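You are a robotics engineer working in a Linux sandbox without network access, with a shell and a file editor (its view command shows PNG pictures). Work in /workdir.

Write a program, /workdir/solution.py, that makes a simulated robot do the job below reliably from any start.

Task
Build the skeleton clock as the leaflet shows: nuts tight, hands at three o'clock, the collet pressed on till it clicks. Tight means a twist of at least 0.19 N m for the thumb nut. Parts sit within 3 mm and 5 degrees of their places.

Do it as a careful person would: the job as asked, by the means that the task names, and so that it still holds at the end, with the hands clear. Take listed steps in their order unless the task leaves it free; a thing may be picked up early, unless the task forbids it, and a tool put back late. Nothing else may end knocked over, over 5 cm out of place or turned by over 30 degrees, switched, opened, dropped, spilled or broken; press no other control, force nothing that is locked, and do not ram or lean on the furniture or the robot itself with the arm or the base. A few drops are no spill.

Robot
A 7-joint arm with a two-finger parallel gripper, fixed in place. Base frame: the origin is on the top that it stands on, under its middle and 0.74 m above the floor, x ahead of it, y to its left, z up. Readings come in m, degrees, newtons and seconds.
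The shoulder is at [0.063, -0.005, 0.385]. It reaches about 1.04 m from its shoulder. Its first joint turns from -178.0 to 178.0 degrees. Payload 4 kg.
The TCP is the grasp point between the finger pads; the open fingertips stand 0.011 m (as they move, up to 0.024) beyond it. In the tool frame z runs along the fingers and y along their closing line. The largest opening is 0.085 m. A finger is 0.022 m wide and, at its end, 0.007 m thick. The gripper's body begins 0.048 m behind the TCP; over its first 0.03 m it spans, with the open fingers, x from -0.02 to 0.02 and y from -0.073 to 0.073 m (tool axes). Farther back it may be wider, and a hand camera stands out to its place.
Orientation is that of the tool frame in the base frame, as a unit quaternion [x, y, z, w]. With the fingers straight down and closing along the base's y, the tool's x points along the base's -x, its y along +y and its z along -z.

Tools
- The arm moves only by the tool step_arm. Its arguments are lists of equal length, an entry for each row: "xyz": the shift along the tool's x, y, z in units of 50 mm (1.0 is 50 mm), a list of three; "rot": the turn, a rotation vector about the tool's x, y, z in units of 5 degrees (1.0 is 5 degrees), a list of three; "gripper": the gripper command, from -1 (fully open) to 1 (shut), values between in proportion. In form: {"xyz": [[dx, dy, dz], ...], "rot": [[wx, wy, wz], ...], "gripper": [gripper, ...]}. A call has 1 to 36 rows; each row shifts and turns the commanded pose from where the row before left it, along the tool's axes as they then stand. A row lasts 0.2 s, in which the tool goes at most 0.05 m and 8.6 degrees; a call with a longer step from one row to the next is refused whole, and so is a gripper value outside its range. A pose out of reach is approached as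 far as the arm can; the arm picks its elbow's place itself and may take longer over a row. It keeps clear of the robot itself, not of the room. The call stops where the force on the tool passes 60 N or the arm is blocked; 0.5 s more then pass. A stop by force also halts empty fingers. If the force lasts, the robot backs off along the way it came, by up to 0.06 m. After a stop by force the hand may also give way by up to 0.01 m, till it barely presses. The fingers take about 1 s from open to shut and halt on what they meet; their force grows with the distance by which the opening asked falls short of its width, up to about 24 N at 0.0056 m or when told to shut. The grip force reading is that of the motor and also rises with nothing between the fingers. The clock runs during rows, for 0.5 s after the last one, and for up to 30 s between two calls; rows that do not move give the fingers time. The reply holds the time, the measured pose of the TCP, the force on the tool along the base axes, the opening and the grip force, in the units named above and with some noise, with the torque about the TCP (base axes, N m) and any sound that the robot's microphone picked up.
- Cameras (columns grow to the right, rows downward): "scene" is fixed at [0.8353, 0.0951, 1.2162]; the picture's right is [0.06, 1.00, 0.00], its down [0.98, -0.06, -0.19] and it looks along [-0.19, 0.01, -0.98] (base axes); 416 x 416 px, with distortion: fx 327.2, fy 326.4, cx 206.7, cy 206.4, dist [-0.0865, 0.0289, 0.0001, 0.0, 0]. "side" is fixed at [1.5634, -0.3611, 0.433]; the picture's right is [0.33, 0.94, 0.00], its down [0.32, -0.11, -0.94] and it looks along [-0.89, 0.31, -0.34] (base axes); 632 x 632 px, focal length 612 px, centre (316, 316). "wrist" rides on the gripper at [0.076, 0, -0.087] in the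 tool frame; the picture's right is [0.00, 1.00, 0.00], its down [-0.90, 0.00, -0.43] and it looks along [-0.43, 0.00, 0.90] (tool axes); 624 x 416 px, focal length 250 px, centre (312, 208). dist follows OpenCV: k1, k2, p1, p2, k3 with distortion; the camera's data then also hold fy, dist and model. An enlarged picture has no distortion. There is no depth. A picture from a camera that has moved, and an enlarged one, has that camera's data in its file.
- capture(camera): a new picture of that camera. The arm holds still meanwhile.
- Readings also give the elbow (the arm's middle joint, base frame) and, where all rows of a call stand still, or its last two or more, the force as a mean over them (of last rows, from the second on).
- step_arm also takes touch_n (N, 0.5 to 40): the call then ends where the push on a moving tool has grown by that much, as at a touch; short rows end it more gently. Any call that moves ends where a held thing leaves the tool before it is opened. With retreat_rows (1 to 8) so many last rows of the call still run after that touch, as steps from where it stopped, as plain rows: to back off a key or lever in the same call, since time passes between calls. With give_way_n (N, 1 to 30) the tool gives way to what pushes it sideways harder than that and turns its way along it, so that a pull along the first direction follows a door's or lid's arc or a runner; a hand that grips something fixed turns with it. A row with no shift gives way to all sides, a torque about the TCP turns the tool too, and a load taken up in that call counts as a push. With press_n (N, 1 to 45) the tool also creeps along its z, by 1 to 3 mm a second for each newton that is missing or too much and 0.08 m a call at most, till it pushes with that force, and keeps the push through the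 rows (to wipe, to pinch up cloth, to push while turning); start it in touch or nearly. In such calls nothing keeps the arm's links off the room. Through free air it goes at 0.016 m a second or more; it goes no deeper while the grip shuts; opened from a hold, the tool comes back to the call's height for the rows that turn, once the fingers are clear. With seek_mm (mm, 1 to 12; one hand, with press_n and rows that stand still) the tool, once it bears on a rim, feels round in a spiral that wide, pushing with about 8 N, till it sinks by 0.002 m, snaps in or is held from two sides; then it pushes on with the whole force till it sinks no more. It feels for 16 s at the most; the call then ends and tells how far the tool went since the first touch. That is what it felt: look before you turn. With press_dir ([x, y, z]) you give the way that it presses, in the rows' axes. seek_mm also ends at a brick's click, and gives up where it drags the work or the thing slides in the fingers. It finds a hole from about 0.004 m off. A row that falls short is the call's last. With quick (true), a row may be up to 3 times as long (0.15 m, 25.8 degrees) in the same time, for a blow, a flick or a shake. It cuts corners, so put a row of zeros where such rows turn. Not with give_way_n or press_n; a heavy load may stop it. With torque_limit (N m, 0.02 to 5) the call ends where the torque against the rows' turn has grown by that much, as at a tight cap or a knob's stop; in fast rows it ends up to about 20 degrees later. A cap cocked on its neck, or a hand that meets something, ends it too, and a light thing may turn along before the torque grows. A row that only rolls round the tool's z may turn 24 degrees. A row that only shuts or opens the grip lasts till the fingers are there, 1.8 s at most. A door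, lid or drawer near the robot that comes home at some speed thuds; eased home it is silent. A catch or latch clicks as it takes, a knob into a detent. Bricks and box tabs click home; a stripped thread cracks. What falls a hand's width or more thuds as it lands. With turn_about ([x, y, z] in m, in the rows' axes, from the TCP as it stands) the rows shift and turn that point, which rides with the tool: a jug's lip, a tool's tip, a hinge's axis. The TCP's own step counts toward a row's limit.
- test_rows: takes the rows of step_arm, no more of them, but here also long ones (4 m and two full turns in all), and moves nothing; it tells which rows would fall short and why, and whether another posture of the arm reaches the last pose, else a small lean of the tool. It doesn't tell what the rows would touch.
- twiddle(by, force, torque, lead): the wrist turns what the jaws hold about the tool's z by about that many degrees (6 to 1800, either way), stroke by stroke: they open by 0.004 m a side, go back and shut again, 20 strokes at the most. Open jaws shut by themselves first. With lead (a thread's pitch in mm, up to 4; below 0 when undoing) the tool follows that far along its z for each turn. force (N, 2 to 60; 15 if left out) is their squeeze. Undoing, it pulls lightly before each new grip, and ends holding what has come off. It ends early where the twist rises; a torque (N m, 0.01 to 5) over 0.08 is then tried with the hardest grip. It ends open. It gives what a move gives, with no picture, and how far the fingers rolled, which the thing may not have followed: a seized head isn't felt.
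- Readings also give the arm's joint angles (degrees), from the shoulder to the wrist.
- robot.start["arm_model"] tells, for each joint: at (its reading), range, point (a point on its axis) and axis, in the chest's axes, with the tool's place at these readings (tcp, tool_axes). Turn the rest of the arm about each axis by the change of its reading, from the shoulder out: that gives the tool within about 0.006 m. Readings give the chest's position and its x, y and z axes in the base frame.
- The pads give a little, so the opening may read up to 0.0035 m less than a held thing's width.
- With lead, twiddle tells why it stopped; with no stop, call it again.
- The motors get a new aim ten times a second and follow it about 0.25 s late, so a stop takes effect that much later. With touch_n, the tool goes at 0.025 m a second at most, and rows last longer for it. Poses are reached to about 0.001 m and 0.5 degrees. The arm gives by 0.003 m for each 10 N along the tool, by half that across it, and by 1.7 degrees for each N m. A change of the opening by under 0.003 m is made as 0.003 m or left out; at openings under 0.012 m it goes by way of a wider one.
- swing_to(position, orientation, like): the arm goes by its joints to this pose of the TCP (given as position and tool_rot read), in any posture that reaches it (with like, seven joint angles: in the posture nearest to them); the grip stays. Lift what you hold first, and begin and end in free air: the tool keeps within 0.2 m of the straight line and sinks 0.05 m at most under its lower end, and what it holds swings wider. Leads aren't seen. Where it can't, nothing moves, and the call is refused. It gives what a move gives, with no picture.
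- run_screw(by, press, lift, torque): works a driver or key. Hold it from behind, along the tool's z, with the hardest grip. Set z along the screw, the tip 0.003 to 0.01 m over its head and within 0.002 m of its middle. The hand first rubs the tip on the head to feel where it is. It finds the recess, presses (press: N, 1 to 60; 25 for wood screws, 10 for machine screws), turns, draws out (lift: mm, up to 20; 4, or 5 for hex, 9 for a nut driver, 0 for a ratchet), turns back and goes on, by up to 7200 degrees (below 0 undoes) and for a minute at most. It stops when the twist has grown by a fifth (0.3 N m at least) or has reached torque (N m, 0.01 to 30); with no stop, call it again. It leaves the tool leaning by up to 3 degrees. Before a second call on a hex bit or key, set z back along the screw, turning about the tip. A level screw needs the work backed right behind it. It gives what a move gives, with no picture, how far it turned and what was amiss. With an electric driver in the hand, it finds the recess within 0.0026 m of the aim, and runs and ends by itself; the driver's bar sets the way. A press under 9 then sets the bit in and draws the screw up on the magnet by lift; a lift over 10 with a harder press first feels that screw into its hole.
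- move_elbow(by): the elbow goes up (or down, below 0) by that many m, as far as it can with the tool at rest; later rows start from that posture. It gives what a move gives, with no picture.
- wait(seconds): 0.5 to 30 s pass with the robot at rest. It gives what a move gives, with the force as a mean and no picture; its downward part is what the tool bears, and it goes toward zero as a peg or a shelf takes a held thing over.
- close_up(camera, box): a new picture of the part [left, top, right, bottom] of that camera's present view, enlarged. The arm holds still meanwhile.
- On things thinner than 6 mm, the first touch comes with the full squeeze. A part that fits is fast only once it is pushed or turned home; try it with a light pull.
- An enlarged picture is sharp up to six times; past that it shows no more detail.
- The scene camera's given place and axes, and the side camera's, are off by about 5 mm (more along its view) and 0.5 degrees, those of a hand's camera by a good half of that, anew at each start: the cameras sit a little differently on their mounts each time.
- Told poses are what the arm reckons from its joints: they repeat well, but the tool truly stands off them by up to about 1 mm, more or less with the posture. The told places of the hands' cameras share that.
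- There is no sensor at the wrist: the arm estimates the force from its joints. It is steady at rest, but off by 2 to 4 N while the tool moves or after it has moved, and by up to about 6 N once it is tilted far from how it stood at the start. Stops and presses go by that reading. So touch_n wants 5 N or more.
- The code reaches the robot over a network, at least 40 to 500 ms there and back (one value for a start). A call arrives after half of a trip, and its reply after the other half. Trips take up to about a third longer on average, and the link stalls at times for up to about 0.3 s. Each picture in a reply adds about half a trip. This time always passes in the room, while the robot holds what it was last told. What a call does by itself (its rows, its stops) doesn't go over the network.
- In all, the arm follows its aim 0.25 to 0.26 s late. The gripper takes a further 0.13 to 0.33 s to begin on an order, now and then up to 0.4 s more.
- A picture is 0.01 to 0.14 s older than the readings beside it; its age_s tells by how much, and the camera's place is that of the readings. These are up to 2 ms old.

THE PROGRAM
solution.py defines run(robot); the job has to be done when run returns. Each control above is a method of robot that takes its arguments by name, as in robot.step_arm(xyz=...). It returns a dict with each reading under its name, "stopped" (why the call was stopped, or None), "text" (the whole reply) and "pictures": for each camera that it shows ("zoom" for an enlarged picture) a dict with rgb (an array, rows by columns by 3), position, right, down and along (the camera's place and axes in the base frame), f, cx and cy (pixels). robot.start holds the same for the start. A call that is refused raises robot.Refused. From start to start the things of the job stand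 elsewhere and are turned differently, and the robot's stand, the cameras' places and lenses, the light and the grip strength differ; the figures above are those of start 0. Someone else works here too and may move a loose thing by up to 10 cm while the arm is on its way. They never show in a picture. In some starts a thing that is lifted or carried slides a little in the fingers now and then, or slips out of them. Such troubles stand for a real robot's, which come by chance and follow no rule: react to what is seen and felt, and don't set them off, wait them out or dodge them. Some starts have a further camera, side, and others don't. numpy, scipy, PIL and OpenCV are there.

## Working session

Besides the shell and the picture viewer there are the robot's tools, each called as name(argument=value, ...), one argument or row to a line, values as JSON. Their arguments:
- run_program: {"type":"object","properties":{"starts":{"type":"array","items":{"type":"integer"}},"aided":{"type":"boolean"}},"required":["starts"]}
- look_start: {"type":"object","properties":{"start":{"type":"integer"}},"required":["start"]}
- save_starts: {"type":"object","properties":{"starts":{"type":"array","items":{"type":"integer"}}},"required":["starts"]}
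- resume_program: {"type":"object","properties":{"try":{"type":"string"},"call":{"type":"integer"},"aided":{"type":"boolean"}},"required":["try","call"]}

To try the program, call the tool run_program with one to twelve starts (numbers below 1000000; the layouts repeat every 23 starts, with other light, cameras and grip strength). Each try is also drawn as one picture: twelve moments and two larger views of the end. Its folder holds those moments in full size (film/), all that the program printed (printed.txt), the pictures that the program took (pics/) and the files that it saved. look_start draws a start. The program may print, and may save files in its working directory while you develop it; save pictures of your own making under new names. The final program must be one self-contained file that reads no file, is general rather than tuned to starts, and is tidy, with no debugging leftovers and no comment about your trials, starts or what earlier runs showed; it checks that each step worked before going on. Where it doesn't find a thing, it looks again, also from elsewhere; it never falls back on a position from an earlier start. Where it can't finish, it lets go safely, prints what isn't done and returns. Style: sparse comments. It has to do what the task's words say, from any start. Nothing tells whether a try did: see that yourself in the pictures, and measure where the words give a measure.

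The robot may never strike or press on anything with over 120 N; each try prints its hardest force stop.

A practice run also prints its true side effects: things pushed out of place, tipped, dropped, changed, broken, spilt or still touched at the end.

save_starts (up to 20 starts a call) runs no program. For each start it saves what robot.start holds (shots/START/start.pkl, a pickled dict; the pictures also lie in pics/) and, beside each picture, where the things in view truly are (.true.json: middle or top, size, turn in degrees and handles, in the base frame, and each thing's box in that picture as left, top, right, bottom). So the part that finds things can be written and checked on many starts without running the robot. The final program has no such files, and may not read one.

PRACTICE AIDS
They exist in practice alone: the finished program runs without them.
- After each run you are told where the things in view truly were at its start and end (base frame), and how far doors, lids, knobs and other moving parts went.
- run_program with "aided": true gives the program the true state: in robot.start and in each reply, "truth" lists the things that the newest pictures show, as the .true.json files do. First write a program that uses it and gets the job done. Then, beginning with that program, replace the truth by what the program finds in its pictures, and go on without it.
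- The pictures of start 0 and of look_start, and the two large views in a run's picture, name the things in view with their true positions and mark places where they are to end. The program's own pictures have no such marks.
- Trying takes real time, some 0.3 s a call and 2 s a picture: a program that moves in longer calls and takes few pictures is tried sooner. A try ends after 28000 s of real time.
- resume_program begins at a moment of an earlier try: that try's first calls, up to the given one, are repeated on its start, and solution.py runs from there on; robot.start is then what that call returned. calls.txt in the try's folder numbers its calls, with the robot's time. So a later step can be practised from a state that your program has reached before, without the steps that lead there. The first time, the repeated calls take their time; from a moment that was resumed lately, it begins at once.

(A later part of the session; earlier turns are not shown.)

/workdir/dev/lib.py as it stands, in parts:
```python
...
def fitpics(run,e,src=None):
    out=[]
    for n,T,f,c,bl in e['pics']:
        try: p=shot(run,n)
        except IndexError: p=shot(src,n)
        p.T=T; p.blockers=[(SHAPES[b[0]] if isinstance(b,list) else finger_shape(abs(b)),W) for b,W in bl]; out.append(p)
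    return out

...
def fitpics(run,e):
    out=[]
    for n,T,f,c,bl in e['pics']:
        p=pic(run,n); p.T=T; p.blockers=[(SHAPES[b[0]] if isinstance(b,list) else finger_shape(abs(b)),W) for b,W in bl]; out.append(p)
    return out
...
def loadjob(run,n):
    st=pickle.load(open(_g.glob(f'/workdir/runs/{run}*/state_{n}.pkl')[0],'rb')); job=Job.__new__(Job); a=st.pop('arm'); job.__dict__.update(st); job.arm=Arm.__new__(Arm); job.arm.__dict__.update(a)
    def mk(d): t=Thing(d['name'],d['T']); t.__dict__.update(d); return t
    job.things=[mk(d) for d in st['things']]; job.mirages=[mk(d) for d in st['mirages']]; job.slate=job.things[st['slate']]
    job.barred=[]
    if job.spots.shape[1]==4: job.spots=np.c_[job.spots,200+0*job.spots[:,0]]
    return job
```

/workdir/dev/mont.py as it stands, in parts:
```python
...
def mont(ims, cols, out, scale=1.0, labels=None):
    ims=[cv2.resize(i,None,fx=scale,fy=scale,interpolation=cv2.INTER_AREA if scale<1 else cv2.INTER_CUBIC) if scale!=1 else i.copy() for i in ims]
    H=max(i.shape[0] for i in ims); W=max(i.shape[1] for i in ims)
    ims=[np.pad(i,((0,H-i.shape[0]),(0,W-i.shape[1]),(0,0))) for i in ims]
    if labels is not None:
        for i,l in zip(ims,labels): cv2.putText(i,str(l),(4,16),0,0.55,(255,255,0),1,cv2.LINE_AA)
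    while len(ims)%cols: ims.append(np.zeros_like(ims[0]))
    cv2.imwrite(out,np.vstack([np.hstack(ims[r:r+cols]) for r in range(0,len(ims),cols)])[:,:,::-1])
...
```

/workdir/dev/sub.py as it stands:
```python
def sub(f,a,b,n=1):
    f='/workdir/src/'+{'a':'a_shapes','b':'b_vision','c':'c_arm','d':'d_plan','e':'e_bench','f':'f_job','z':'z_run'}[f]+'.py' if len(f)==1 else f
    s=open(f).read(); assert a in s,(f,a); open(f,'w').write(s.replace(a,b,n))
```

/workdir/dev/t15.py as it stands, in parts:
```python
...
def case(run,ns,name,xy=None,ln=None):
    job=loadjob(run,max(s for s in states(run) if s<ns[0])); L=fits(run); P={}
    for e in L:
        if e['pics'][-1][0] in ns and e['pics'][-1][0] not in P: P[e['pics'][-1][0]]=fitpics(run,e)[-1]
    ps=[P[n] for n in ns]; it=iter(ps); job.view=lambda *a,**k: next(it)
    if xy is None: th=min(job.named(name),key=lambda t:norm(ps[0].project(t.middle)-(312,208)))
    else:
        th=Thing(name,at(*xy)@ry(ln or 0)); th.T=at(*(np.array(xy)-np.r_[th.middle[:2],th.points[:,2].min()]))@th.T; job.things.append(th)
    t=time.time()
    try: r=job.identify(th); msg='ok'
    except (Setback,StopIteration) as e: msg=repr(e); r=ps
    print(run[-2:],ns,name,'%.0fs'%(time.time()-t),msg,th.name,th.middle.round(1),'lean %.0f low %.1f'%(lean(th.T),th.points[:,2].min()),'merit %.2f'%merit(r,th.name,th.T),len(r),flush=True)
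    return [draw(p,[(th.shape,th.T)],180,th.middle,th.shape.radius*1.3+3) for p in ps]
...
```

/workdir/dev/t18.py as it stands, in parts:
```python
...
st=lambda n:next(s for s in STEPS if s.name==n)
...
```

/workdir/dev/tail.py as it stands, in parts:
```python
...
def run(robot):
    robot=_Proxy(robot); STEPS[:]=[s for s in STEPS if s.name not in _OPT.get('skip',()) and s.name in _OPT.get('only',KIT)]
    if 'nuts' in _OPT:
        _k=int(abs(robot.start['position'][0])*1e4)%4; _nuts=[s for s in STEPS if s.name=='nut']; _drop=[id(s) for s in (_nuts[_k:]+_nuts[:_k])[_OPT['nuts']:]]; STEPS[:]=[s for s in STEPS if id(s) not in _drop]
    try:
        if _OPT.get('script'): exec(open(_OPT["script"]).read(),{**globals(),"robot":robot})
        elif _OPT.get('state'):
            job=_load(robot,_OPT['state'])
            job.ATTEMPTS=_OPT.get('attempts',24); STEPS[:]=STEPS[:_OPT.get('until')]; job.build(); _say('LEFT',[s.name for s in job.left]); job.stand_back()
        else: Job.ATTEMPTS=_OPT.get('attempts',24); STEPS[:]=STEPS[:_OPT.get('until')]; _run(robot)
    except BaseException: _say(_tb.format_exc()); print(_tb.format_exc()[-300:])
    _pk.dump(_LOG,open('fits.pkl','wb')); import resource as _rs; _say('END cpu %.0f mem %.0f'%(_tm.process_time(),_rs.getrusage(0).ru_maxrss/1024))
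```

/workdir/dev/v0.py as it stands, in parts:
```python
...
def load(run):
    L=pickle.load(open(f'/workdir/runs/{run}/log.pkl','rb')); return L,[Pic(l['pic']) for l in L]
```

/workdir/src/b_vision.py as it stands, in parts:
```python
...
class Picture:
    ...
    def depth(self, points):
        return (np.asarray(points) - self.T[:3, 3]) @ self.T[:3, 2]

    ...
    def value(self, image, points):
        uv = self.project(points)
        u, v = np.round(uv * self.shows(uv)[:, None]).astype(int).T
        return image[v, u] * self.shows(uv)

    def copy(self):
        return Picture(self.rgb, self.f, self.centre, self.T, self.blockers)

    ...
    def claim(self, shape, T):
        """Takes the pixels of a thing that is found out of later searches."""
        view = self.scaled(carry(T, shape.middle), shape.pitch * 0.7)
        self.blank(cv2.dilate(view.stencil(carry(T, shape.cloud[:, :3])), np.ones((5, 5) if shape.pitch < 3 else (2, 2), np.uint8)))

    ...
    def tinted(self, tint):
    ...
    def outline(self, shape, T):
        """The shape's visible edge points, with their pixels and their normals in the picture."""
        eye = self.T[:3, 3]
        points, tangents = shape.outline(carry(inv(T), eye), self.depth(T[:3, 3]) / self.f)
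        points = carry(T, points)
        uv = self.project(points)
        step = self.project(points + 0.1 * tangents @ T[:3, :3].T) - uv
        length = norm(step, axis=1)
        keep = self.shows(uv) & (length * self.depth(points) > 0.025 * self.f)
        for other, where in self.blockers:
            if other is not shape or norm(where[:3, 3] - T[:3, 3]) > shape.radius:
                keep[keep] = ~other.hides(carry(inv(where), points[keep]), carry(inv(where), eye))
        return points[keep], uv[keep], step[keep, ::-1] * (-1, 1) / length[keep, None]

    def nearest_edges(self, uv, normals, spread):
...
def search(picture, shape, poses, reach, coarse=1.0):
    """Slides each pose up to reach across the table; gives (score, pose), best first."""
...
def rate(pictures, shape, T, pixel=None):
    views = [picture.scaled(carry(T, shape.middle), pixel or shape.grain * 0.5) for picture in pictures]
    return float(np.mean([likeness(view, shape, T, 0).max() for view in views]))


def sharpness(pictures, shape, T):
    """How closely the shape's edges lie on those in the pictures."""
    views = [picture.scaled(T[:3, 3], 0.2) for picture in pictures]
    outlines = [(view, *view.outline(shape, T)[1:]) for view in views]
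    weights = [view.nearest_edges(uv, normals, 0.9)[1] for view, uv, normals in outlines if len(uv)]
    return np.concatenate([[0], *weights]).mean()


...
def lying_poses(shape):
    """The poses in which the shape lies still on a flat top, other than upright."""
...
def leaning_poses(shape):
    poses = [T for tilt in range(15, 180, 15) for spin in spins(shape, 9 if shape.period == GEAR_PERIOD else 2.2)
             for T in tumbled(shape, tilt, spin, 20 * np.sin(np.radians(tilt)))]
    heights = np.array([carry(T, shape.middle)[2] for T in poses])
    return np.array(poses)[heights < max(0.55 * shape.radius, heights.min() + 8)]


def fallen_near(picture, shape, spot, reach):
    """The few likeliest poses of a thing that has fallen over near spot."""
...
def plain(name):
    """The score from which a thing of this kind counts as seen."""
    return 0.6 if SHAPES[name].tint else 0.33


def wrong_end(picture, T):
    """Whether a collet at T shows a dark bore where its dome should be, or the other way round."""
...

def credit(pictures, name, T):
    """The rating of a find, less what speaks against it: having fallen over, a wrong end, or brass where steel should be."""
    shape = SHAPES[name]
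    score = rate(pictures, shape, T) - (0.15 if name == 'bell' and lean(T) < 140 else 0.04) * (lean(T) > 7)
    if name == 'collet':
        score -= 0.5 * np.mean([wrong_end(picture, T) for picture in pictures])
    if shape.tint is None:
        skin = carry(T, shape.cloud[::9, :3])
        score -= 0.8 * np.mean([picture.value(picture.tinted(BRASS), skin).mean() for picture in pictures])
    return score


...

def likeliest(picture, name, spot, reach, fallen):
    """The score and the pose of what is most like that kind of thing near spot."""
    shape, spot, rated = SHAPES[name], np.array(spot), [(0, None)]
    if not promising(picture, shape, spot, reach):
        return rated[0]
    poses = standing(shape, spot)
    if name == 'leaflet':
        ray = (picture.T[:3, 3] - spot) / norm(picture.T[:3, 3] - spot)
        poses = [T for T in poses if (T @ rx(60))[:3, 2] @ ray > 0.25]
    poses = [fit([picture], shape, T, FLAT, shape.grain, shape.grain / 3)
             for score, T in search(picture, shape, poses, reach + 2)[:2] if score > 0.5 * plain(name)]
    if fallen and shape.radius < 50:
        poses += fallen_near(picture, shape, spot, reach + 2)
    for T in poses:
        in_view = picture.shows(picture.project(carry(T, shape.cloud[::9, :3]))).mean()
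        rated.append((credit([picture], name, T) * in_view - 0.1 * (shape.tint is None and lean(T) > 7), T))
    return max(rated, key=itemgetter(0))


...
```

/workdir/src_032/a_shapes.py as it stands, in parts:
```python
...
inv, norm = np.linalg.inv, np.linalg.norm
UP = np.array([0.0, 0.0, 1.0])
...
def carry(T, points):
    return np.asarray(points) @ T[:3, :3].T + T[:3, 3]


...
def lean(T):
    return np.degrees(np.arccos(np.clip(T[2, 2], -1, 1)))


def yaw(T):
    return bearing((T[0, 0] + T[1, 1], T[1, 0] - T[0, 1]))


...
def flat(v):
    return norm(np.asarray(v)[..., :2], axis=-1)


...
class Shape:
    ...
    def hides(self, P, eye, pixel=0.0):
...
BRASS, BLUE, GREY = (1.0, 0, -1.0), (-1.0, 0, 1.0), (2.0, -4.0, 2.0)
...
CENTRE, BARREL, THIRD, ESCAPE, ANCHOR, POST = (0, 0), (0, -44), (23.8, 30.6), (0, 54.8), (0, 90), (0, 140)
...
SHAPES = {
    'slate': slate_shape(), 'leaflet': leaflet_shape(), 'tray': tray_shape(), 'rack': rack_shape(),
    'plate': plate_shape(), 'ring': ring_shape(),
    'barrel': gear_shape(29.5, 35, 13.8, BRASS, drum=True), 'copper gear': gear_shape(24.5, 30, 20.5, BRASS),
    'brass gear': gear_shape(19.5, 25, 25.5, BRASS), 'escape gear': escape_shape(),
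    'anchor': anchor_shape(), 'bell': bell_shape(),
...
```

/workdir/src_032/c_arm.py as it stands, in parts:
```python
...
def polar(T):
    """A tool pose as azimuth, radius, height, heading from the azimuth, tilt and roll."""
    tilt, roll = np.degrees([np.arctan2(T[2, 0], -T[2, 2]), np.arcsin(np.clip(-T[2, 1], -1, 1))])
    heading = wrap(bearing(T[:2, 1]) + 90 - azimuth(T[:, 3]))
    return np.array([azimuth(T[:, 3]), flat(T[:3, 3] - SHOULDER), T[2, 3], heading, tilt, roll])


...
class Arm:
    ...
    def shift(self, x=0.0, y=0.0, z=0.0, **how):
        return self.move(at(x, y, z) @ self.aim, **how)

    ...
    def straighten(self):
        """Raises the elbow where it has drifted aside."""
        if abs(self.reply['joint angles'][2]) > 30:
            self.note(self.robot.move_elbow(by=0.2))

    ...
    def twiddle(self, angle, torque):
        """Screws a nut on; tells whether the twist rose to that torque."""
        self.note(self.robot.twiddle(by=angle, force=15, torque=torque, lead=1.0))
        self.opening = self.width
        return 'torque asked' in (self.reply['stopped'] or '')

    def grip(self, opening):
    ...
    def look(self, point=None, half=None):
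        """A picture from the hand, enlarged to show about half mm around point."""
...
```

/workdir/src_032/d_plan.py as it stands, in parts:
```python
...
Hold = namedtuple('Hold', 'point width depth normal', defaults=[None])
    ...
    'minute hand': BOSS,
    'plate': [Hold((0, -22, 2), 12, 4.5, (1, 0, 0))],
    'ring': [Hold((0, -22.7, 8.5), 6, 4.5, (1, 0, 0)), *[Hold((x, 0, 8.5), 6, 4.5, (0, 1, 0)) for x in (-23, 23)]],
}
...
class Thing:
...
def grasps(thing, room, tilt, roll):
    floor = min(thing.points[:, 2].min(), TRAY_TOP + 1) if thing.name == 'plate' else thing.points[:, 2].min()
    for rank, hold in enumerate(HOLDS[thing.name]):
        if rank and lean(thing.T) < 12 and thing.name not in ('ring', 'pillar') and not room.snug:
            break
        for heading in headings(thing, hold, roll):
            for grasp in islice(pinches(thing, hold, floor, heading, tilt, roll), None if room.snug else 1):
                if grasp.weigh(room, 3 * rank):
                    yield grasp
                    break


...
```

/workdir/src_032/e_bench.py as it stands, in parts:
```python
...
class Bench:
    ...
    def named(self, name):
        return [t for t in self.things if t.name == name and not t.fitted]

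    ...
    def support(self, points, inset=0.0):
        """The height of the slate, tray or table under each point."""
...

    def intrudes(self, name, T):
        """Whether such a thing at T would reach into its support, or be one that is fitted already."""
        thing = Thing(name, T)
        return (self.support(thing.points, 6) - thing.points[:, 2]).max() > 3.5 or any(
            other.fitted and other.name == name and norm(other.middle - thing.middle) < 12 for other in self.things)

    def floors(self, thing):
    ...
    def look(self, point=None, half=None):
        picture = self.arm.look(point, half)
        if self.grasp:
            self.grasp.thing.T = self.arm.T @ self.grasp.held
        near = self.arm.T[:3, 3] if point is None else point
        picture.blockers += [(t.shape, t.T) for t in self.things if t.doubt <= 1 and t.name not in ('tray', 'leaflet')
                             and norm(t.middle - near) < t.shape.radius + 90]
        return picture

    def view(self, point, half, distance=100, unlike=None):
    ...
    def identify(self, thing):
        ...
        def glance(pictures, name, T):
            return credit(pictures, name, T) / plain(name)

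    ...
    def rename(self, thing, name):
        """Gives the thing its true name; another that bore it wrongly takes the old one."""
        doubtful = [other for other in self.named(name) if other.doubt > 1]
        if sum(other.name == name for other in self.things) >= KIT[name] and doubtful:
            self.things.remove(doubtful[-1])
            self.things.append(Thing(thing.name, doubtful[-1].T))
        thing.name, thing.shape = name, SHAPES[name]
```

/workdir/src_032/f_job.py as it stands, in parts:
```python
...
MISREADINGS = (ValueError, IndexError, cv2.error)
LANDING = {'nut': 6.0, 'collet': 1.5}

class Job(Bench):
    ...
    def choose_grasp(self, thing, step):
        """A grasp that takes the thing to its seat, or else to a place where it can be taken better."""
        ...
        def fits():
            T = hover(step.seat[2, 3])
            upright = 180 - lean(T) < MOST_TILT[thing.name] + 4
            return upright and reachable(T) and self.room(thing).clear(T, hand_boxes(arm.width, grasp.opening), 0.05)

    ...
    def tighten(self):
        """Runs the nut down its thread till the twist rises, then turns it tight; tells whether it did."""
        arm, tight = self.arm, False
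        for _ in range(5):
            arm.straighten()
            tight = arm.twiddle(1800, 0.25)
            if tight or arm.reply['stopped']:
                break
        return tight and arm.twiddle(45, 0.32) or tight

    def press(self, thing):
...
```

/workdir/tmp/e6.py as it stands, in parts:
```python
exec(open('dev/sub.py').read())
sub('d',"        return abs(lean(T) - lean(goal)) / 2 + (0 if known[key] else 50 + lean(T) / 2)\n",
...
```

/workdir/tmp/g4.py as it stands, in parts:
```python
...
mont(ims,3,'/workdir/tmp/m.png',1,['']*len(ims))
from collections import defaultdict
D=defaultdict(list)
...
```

View /workdir/tmp/m.png

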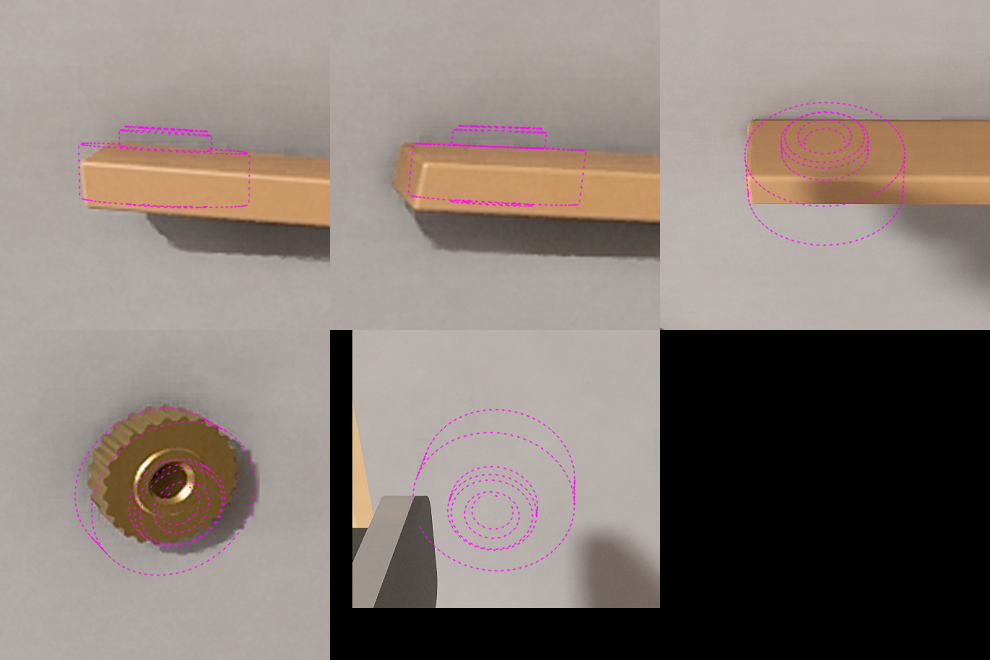

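```bash
cd /workdir; python3 - <<'E'
exec(open('dev/sub.py').read())
# held thing is no blocker
sub('e',"""        picture = self.arm.look(point, half)
        if self.grasp:
            self.grasp.thing.T = self.arm.T @ self.grasp.held
        near = self.arm.T[:3, 3] if point is None else point
        picture.blockers += [(t.shape, t.T) for t in self.things if t.doubt <= 1 and t.name not in ('tray', 'leaflet')
                             and norm(t.middle - near) < t.shape.radius + 90]
        return picture
""","""        picture = self.arm.look(point, half)
        picture.blockers += [(t.shape, t.T) for t in self.solids(self.arm.T[:3, 3] if point is None else point)]
        return picture
""")
sub('e',"""    def intrudes(self, name, T):
        \"\"\"Whether such a thing at T would reach into its support, or be one that is fitted already.\"\"\"
        thing = Thing(name, T)
        return (self.support(thing.points, 6) - thing.points[:, 2]).max() > 3.5 or any(
            other.fitted and other.name == name and norm(other.middle - thing.middle) < 12 for other in self.things)
""","""    def solids(self, point):
        \"\"\"The things around point whose poses are well known, but for the one in the hand.\"\"\"
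        return [t for t in self.things if t.doubt <= 1 and t.name not in ('tray', 'leaflet')
                and norm(t.middle - point) < t.shape.radius + 90 and not (self.grasp and t is self.grasp.thing)]

    def snags(self, points, shift):
        \"\"\"The share of the points that would run into something on that shift.\"\"\"
        hits = [t.shape.hides(carry(inv(t.T), points), carry(inv(t.T), points + shift)) for t in self.solids(points.mean(0))]
        return np.any(hits, axis=0).mean()

    def intrudes(self, name, T):
        \"\"\"Whether such a thing at T would reach into its support or into another thing.\"\"\"
        thing = Thing(name, T)
        core = thing.points + 1.5 * (thing.middle - thing.points) / norm(thing.middle - thing.points, axis=1)[:, None]
        return (self.support(thing.points, 6) - thing.points[:, 2]).max() > 3.5 or self.snags(core, 0.01 * UP) > 0.12 or any(
            other.fitted and other.name == name and norm(other.middle - thing.middle) < 12 for other in self.things)
""")
sub('b',"""        for other, where in self.blockers:
            if other is not shape or norm(where[:3, 3] - T[:3, 3]) > shape.radius:
                keep[keep] = ~other.hides(carry(inv(where), points[keep]), carry(inv(where), eye))
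        return points[keep], uv[keep], step[keep, ::-1] * (-1, 1) / length[keep, None]
""","""        keep[keep] = self.unblocked(shape, T, points[keep])
        return points[keep], uv[keep], step[keep, ::-1] * (-1, 1) / length[keep, None]

    def unblocked(self, shape, T, points):
        \"\"\"Which of these points of the shape at T no other thing hides.\"\"\"
        shown = np.ones(len(points), bool)
        for other, where in self.blockers:
            if other is not shape or norm(where[:3, 3] - T[:3, 3]) > shape.radius:
                shown[shown] = ~other.hides(carry(inv(where), points[shown]), carry(inv(where), self.T[:3, 3]))
        return shown
""")
sub('b',"""        eye = self.T[:3, 3]
        points, tangents = shape.outline(carry(inv(T), eye), self.depth(T[:3, 3]) / self.f)""","""        points, tangents = shape.outline(carry(inv(T), self.T[:3, 3]), self.depth(T[:3, 3]) / self.f)""")
old=open('src/b_vision.py').read(); i=old.index('def credit('); j=old.index('def likeliest(')
sub('b',old[i:j],'''def credit(picture, name, T):
    """The rating of a find, less what speaks against it: being hidden, a lean, a wrong end, brass in place of steel."""
    shape = SHAPES[name]
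    skin = carry(T, shape.cloud[::9, :3])
    shown = picture.unblocked(shape, T, skin)
    score = rate([picture], shape, T) * min(1, shown.mean() / 0.55)
    score -= (0.15 if name == 'bell' and lean(T) < 70 else 0.04) * (lean(T) > 7)
    if name == 'collet':
        score -= 0.5 * wrong_end(picture, T)
    if shape.tint is None:
        score -= 0.8 * (picture.value(picture.tinted(BRASS), skin) * shown).mean()
    return score


def merit(pictures, name, T):
    """How well close pictures from several sides bear a find out; 1 is the least that will do."""
    scores = [credit(picture, name, T) / plain(name) for picture in pictures]
    return 0.21 * (min(scores) + np.mean(scores)) + 1.1 * sharpness(pictures, SHAPES[name], T)


''')
sub('b',"credit([picture], name, T) * in_view","credit(picture, name, T) * in_view")
sub('e',"return credit(pictures, name, T) / plain(name)","return credit(pictures[0], name, T) / plain(name)")
# rename without loops
sub('e',"""        doubtful = [other for other in self.named(name) if other.doubt > 1]
""","""        self.things = [t for t in self.things if t not in self.named(name) or flat(t.middle - thing.middle) > 12]
        doubtful = [other for other in self.named(name) if other.doubt > 1.5]
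""")
# twist
sub('a',"from collections import","import re\nfrom collections import")
sub('c','''        """Screws a nut on; tells whether the twist rose to that torque."""''','''        """Screws a nut on; gives the twist that stopped it, or 0."""''')
sub('c',"""        return 'torque asked' in (self.reply['stopped'] or '')
""","""        reason = self.reply['stopped'] or ''
        felt = re.search(r'about (\\d+\\.?\\d*) N m', reason)
        return float(felt[1]) if felt else torque * ('torque asked' in reason)
""")
sub('f',"""        arm, tight = self.arm, False
        for _ in range(5):
            arm.straighten()
            tight = arm.twiddle(1800, 0.25)
            if tight or arm.reply['stopped']:
                break
        return tight and arm.twiddle(45, 0.32) or tight
""","""        arm, twist = self.arm, 0
        for _ in range(5):
            arm.straighten()
            twist = arm.twiddle(1800, 0.25)
            if arm.reply['stopped']:
                break
        return twist > 0 and max(twist, arm.twiddle(45, 0.32)) >= TIGHT
""")
sub('f',"LANDING = {","TIGHT = 0.2  # N m\nLANDING = {")
# plate holds
sub('d',"""    'plate': [Hold((0, -22, 2), 12, 4.5, (1, 0, 0))],
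""","""    'plate': [Hold((0, -22, 2), 12, 4.5, (1, 0, 0)), Hold((*THIRD, 2), 17, 4.5, (0, 1, 0)),
              *[Hold((*spot, 2), 17, 4.5, (1, 0, 0)) for spot in (CENTRE, BARREL, ESCAPE)]],
""")
sub('d',"thing.name not in ('ring', 'pillar') and","thing.name not in ('plate', 'ring', 'pillar') and")
E
grep -h "twiddle" runs/0*/trace.txt | grep -oE "\] (the |it )[a-z ,.0-9N]+" | sort | uniq -c
sed -i 's/merit(r,th.name,th.T)/merit(r,th.name,th.T)/' dev/t15.py
cat > tmp/bl.py <<'E'
exec(open('/workdir/dev/t15.py').read().split("if __name__")[0])
ims=[]
for c in [('031_start34',(329,331),'bell',(542,-39,50)),('032_start104',(290,292),'nut'),('032_start104',(294,296),'nut'),('032_start105',(514,516),'nut',(350,-261,9),90),('032_start107',(280,282),'bell',(506,63,16),171)]:
    ims+=case(*c)
mont(ims,4,'/workdir/tmp/m.png',1,['']*len(ims))
E
python3 tmp/bl.py 2>&1 | tail -8; python3 dev/t23.py 032_start101:215:plate 2>&1 | tail -5; cat dev/t23.py
```

```text
      2 ] it turns too hard, or the strokes slip, at about 0.22 N m 
      6 ] the grip shut on nothing 
     90 ] the twist at the wrist rose to the torque asked for 
34 (329, 331) bell 10s ok bell [542.4 -39.2  62.8] lean 163 low 47.8 merit 0.99 2
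04 (290, 292) nut 7s ok nut [423.5 -51.9  73.8] lean 0 low 67.9 merit 1.11 2
04 (294, 296) nut 6s Gone('the nut is not where it was') nut [434.6 -24.9  56.4] lean 79 low 43.7 merit 0.56 2
05 (514, 516) nut 3s ok nut [ 351.  -262.4   19. ] lean 105 low 5.6 merit 1.01 2
07 (280, 282) bell 6s Gone('the bell is not where it was') bell [506.   63.   30.5] lean 171 low 16.0 merit 0.24 2
032_start101:215:plate cost 19 [-31. 449.  35.  31.   0.  -0.] hold [24. 31.  2.] 17 4.5 at [-0.   0.  -0.5] -> [-11. 495.  90.  56.   0.  -0.] lean 0 3s
444,-232,94 463,-207,94 483,-182,94 503,-155,144 524,-127,144 545,-97,144 545,-97,124
# regrasp chain from a stored state: run:state:name
exec(open('/workdir/dev/t18.py').read().split("if __name__")[0])
for a in sys.argv[1:]:
    run,n,name=a.split(':'); job=loadjob(run,int(n)); th=job.named(name)[0]; t=time.time()
    n0=min(int(f.split('/v')[-1][:-4]) for f in _g.glob(f'/workdir/runs/{run}/v*.pkl')); p=pic(run,n0); p.T=job.drift@p.T; job.chart(p,*table_mask(p,job.slate.T))
    for k in range(4):
        th.doubt=0.3; g=job.choose_grasp(th,st(name))
        print(a,'cost %.0f'%g.cost,polar(g.tool).round(),'hold',np.round(g.hold.point),'%.0f'%g.hold.width,g.hold.depth,'at',(carry(g.held,g.hold.point)-(0,0,fingertip(g.hold.width))).round(1),'->',polar(g.goal@inv(g.held)).round(),'lean %.0f'%lean(g.goal),'%.0fs'%(time.time()-t),flush=True)
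        if k==0:
            r=job.room(th).route(at(z=22)@g.tool,at(z=35)@g.goal@inv(g.held),np.r_[g.boxes],0,True); print(' '.join('%d,%d,%d'%tuple(T[:3,3]) for T in r))
        if not g.aside: break
        th.T=settle(th.shape,g.goal)
```

```bash
cd /workdir; cat > tmp/g5.py <<'E'
exec(open('/workdir/dev/t15.py').read().split("if __name__")[0])
j=loadjob('032_start105',471); print([(t.name,t.doubt,t.T[:3,3].round(1),round(yaw(t.T),1)) for t in j.named('rack')])
run='032_start107'; L=fits(run); P={}
for e in L:
    n=e['pics'][-1][0]
    if n in (274,276,278,280,282) and n not in P: P[n]=fitpics(run,e)[-1]
sh=SHAPES['bell']; T0=pickle.load(open('tmp/bell107.pkl','rb')); m0=carry(T0,sh.middle)
print(len(lying_poses(sh)),sorted({round(lean(T)) for T in lying_poses(sh)}),len(leaning_poses(sh)))
for n in (274,276,280,282):
  for spot,reach in (((515,109,16),33),((506,63,16),33),((528,70,16),20)):
    R=fallen_near(P[n],sh,spot,reach)
    print(n,spot,'true %.2f'%credit(P[n],'bell',T0),' | '.join('%.0f/%.0f %.2f'%(norm(carry(T,sh.middle)-m0),np.degrees(np.arccos(T[:3,2]@T0[:3,2])),credit(P[n],'bell',T)) for T in R))
E
python3 tmp/g5.py
```

```text
[('rack', 1.0, array([ 241.2, -250.3,    0. ]), np.float64(42.4))]
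72 [113, 134, 180] 70
274 (515, 109, 16) true 0.48 31/23 0.31 | 42/67 0.36 | 34/81 0.21 | 27/63 0.17 | 31/25 0.46 | 32/73 0.25 | 30/25 0.30 | 32/80 0.22
274 (506, 63, 16) true 0.48 28/32 0.36 | 28/75 0.32 | 28/108 0.47 | 23/64 0.33 | 33/20 0.23 | 29/76 0.33 | 22/56 0.35 | 35/101 0.23
274 (528, 70, 16) true 0.48 21/66 0.30 | 27/17 0.26 | 31/59 0.19 | 25/23 0.38 | 25/17 0.27 | 31/53 0.26 | 29/55 0.18 | 26/21 0.26
276 (515, 109, 16) true 0.56 18/26 0.34 | 9/122 0.24 | 37/43 0.40 | 9/18 0.29 | 75/100 0.35 | 68/55 0.42 | 7/22 0.37 | 10/100 0.27
276 (506, 63, 16) true 0.56 19/61 0.32 | 26/114 0.36 | 26/11 0.38 | 28/96 0.24 | 26/112 0.34 | 22/63 0.37 | 30/103 0.26 | 17/58 0.33
276 (528, 70, 16) true 0.56 7/16 0.42 | 12/124 0.29 | 3/9 0.48 | 20/91 0.26 | 6/20 0.42 | 12/48 0.28 | 11/71 0.33 | 20/82 0.27
280 (515, 109, 16) true 0.49 16/11 0.38 | 36/43 0.37 | 11/116 0.22 | 19/51 0.17 | 19/111 0.18 | 18/15 0.37 | 45/139 0.16 | 68/56 0.41
280 (506, 63, 16) true 0.49 20/60 0.37 | 27/116 0.33 | 20/14 0.26 | 17/48 0.40 | 27/113 0.34 | 20/59 0.39 | 17/48 0.29 | 25/78 0.21
280 (528, 70, 16) true 0.49 7/15 0.42 | 4/9 0.53 | 12/126 0.30 | 9/20 0.40 | 8/49 0.30 | 17/76 0.21 | 12/69 0.27 | 6/22 0.40
282 (515, 109, 16) true 0.59 48/91 0.49 | 36/95 0.16 | 38/105 0.56 | 25/41 0.28 | 43/103 0.63 | 26/60 0.19 | 32/87 0.19 | 26/39 0.34
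282 (506, 63, 16) true 0.59 31/33 0.46 | 36/86 0.33 | 39/95 0.24 | 34/73 0.17 | 33/43 0.35 | 36/86 0.33 | 26/51 0.37 | 37/97 0.23
282 (528, 70, 16) true 0.59 22/60 0.32 | 11/75 -0.04 | 27/64 0.31 | 22/103 0.02 | 23/63 0.27 | 22/62 0.31 | 28/42 0.33 | 18/63 0.26
```

```bash
cd /workdir; cat > tmp/g5.py <<'E'
exec(open('/workdir/dev/t15.py').read().split("if __name__")[0])
run='032_start107'; L=fits(run); P={}
for e in L:
    n=e['pics'][-1][0]
    if n in (274,276,278,280,282) and n not in P: P[n]=fitpics(run,e)[-1]
sh=SHAPES['bell']; T0=pickle.load(open('tmp/bell107.pkl','rb')); m0=carry(T0,sh.middle); ims=[]
for n in (274,276,280,282):
  q=P[n].copy(); q.blockers=q.blockers[:1]
  for s,W in P[n].blockers[1:]:
      if s is not SHAPES['slate']: q.claim(s,W)
  im=q.rgb.copy(); im[q.claimed]//=3; ims.append(im)
  for spot,reach in (((515,109,16),33),((506,63,16),33),((528,70,16),20)):
    R=fallen_near(q,sh,spot,reach)
    print(n,spot,'true %.2f %.2f'%(credit(P[n],'bell',T0),credit(q,'bell',T0)),' | '.join('%.0f/%.0f %.2f %.2f'%(norm(carry(T,sh.middle)-m0),np.degrees(np.arccos(T[:3,2]@T0[:3,2])),credit(P[n],'bell',T),credit(q,'bell',T)) for T in sorted(R,key=lambda T:-credit(q,'bell',T))[:4]))
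mont(ims,2,'/workdir/tmp/m.png',1,['']*4)
E
python3 tmp/g5.py
```

```text
274 (515, 109, 16) true 0.48 -0.01 39/65 0.41 0.37 | 31/30 0.32 0.33 | 42/67 0.35 0.29 | 41/55 0.28 0.22
274 (506, 63, 16) true 0.48 -0.01 31/30 0.51 0.35 | 30/25 0.40 0.23 | 33/61 0.23 0.22 | 31/28 0.29 0.21
274 (528, 70, 16) true 0.48 -0.01 32/19 0.22 0.23 | 28/24 0.20 0.15 | 27/18 0.26 0.12 | 31/136 0.25 0.12
276 (515, 109, 16) true 0.56 0.21 68/55 0.42 0.42 | 75/100 0.37 0.37 | 32/6 0.32 0.34 | 18/26 0.33 0.23
276 (506, 63, 16) true 0.56 0.21 22/63 0.37 0.36 | 26/110 0.37 0.29 | 21/61 0.35 0.28 | 27/109 0.32 0.26
276 (528, 70, 16) true 0.56 0.21 18/17 0.37 0.36 | 16/48 0.45 0.33 | 19/23 0.30 0.30 | 21/60 0.17 0.19
280 (515, 109, 16) true 0.49 0.16 68/56 0.41 0.41 | 18/15 0.37 0.35 | 32/2 0.32 0.31 | 71/98 0.29 0.29
280 (506, 63, 16) true 0.49 0.16 21/60 0.32 0.30 | 20/60 0.40 0.29 | 20/65 0.23 0.25 | 29/107 0.21 0.24
280 (528, 70, 16) true 0.49 0.16 22/30 0.32 0.32 | 26/50 0.28 0.25 | 21/58 0.17 0.22 | 19/21 0.25 0.21
282 (515, 109, 16) true 0.59 0.07 46/98 0.50 0.36 | 48/92 0.39 0.27 | 95/48 0.26 0.26 | 42/103 0.62 0.14
282 (506, 63, 16) true 0.59 0.07 42/42 0.37 0.35 | 33/43 0.44 0.24 | 34/43 0.42 0.23 | 31/20 0.24 0.07
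282 (528, 70, 16) true 0.59 0.07 26/59 0.24 0.08 | 27/51 0.28 0.02 | 31/33 0.04 0.02 | 26/50 0.41 -0.04
```

View /workdir/tmp/m.png

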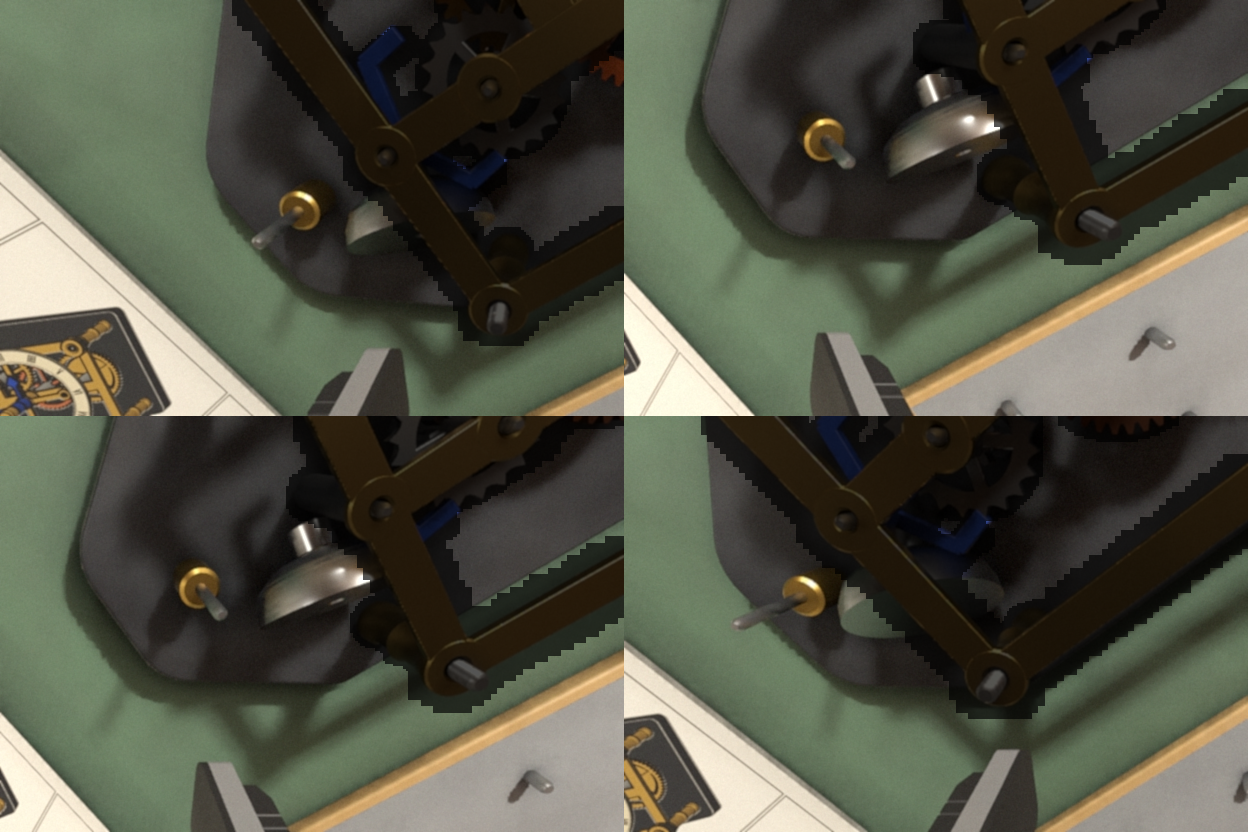

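```bash
cd /workdir; cat dev/t18.py; cat > tmp/g6.py <<'E'
exec(open('/workdir/dev/t18.py').read().split("if __name__")[0])
job=loadjob('032_start107',260); th=job.named('bell')[0]; th.T=pickle.load(open('tmp/bell107.pkl','rb')); th.doubt=.3; t=time.time()
try:
    g=job.choose_grasp(th,st('bell')); print('cost %.0f'%g.cost,polar(g.tool).round(),'hold',np.round(g.hold.point),'%.0f'%g.hold.width,g.hold.depth,'->',polar(g.goal@inv(g.held)).round(),'lean %.0f'%lean(g.goal))
except Setback as e: print(e)
print(time.time()-t)
E
python3 tmp/g6.py
```

```text
# can every resting attitude be brought to its seat?   t18.py name[:lean,lean] ...
exec(open('/workdir/dev/lib.py').read())
st=lambda n:next(s for s in STEPS if s.name==n)
def attitudes(shape):
    out=[]
    for T in lying_poses(shape):
        d=T[2,:3]
        key=(flat(d),d[2]) if shape.period<360 else (abs(d[0]),d[1],d[2])
        if all(norm(np.subtract(key,k))>0.1 for k,_ in out): out.append((key,T))
    return [T for _,T in out]
def settle(shape,T):
    if lean(T)<3: return T
    m=carry(T,shape.middle); R=T@rolled(shape,tuple(np.round(-T[2,:3],3)))
    if lean(R)<6: R=levelled(R)
    return at(*m[:2],carry(T,shape.cloud[:,:3])[:,2].min())@grounded(shape,R)
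def chain(job,name,T):
    th=Thing(name,T,0.3); job.things=[t for t in job.things if t.name!=name]+[th]; s=''
    for k in range(4):
        try: g=job.choose_grasp(th,st(name))
        except Setback: return s+'NOWAY'
        if not g.aside: return s+'seat%d>%d'%(polar(g.tool)[4],polar(g.goal@inv(g.held))[4])
        s+='%.0f/%d>%d '%(g.cost,polar(g.tool)[4],polar(g.goal@inv(g.held))[4]); th.T=settle(th.shape,g.goal); s+='(%d~%d) '%(lean(g.goal),lean(th.T))
    return s+'STUCK'
if __name__=='__main__':
  for arg in sys.argv[1:]:
    name,_,ls=arg.partition(':'); sh=SHAPES[name]
    for A in attitudes(sh):
        if ls and not any(abs(lean(A)-float(l))<5 for l in ls.split(',')): continue
        if not ls and norm(settle(sh,A)[2,:3]-A[2,:3])>0.2 and sh.period==360: continue
        for a in (10,130,250):
            job=loadjob('029_start16',237); t=time.time(); job.things=[t for t in job.things if t.name in('tray','slate','leaflet','pillar')]
            r=chain(job,name,at(*((690,190,9) if name not in('nut','collet','bell') else (360,-300,9)))@rz(a)@A)
            print(name,'lean %.0f'%lean(A),-A[2,:3].round(1),a,r,'%.0fs'%(time.time()-t),flush=True)
cost 124 [  8. 463.  59.  23.  -5.  -0.] hold [0 0 4] 51 3 -> [-14. 381.  51.   0.  -5.  -0.] lean 118
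32.963858127593994
```

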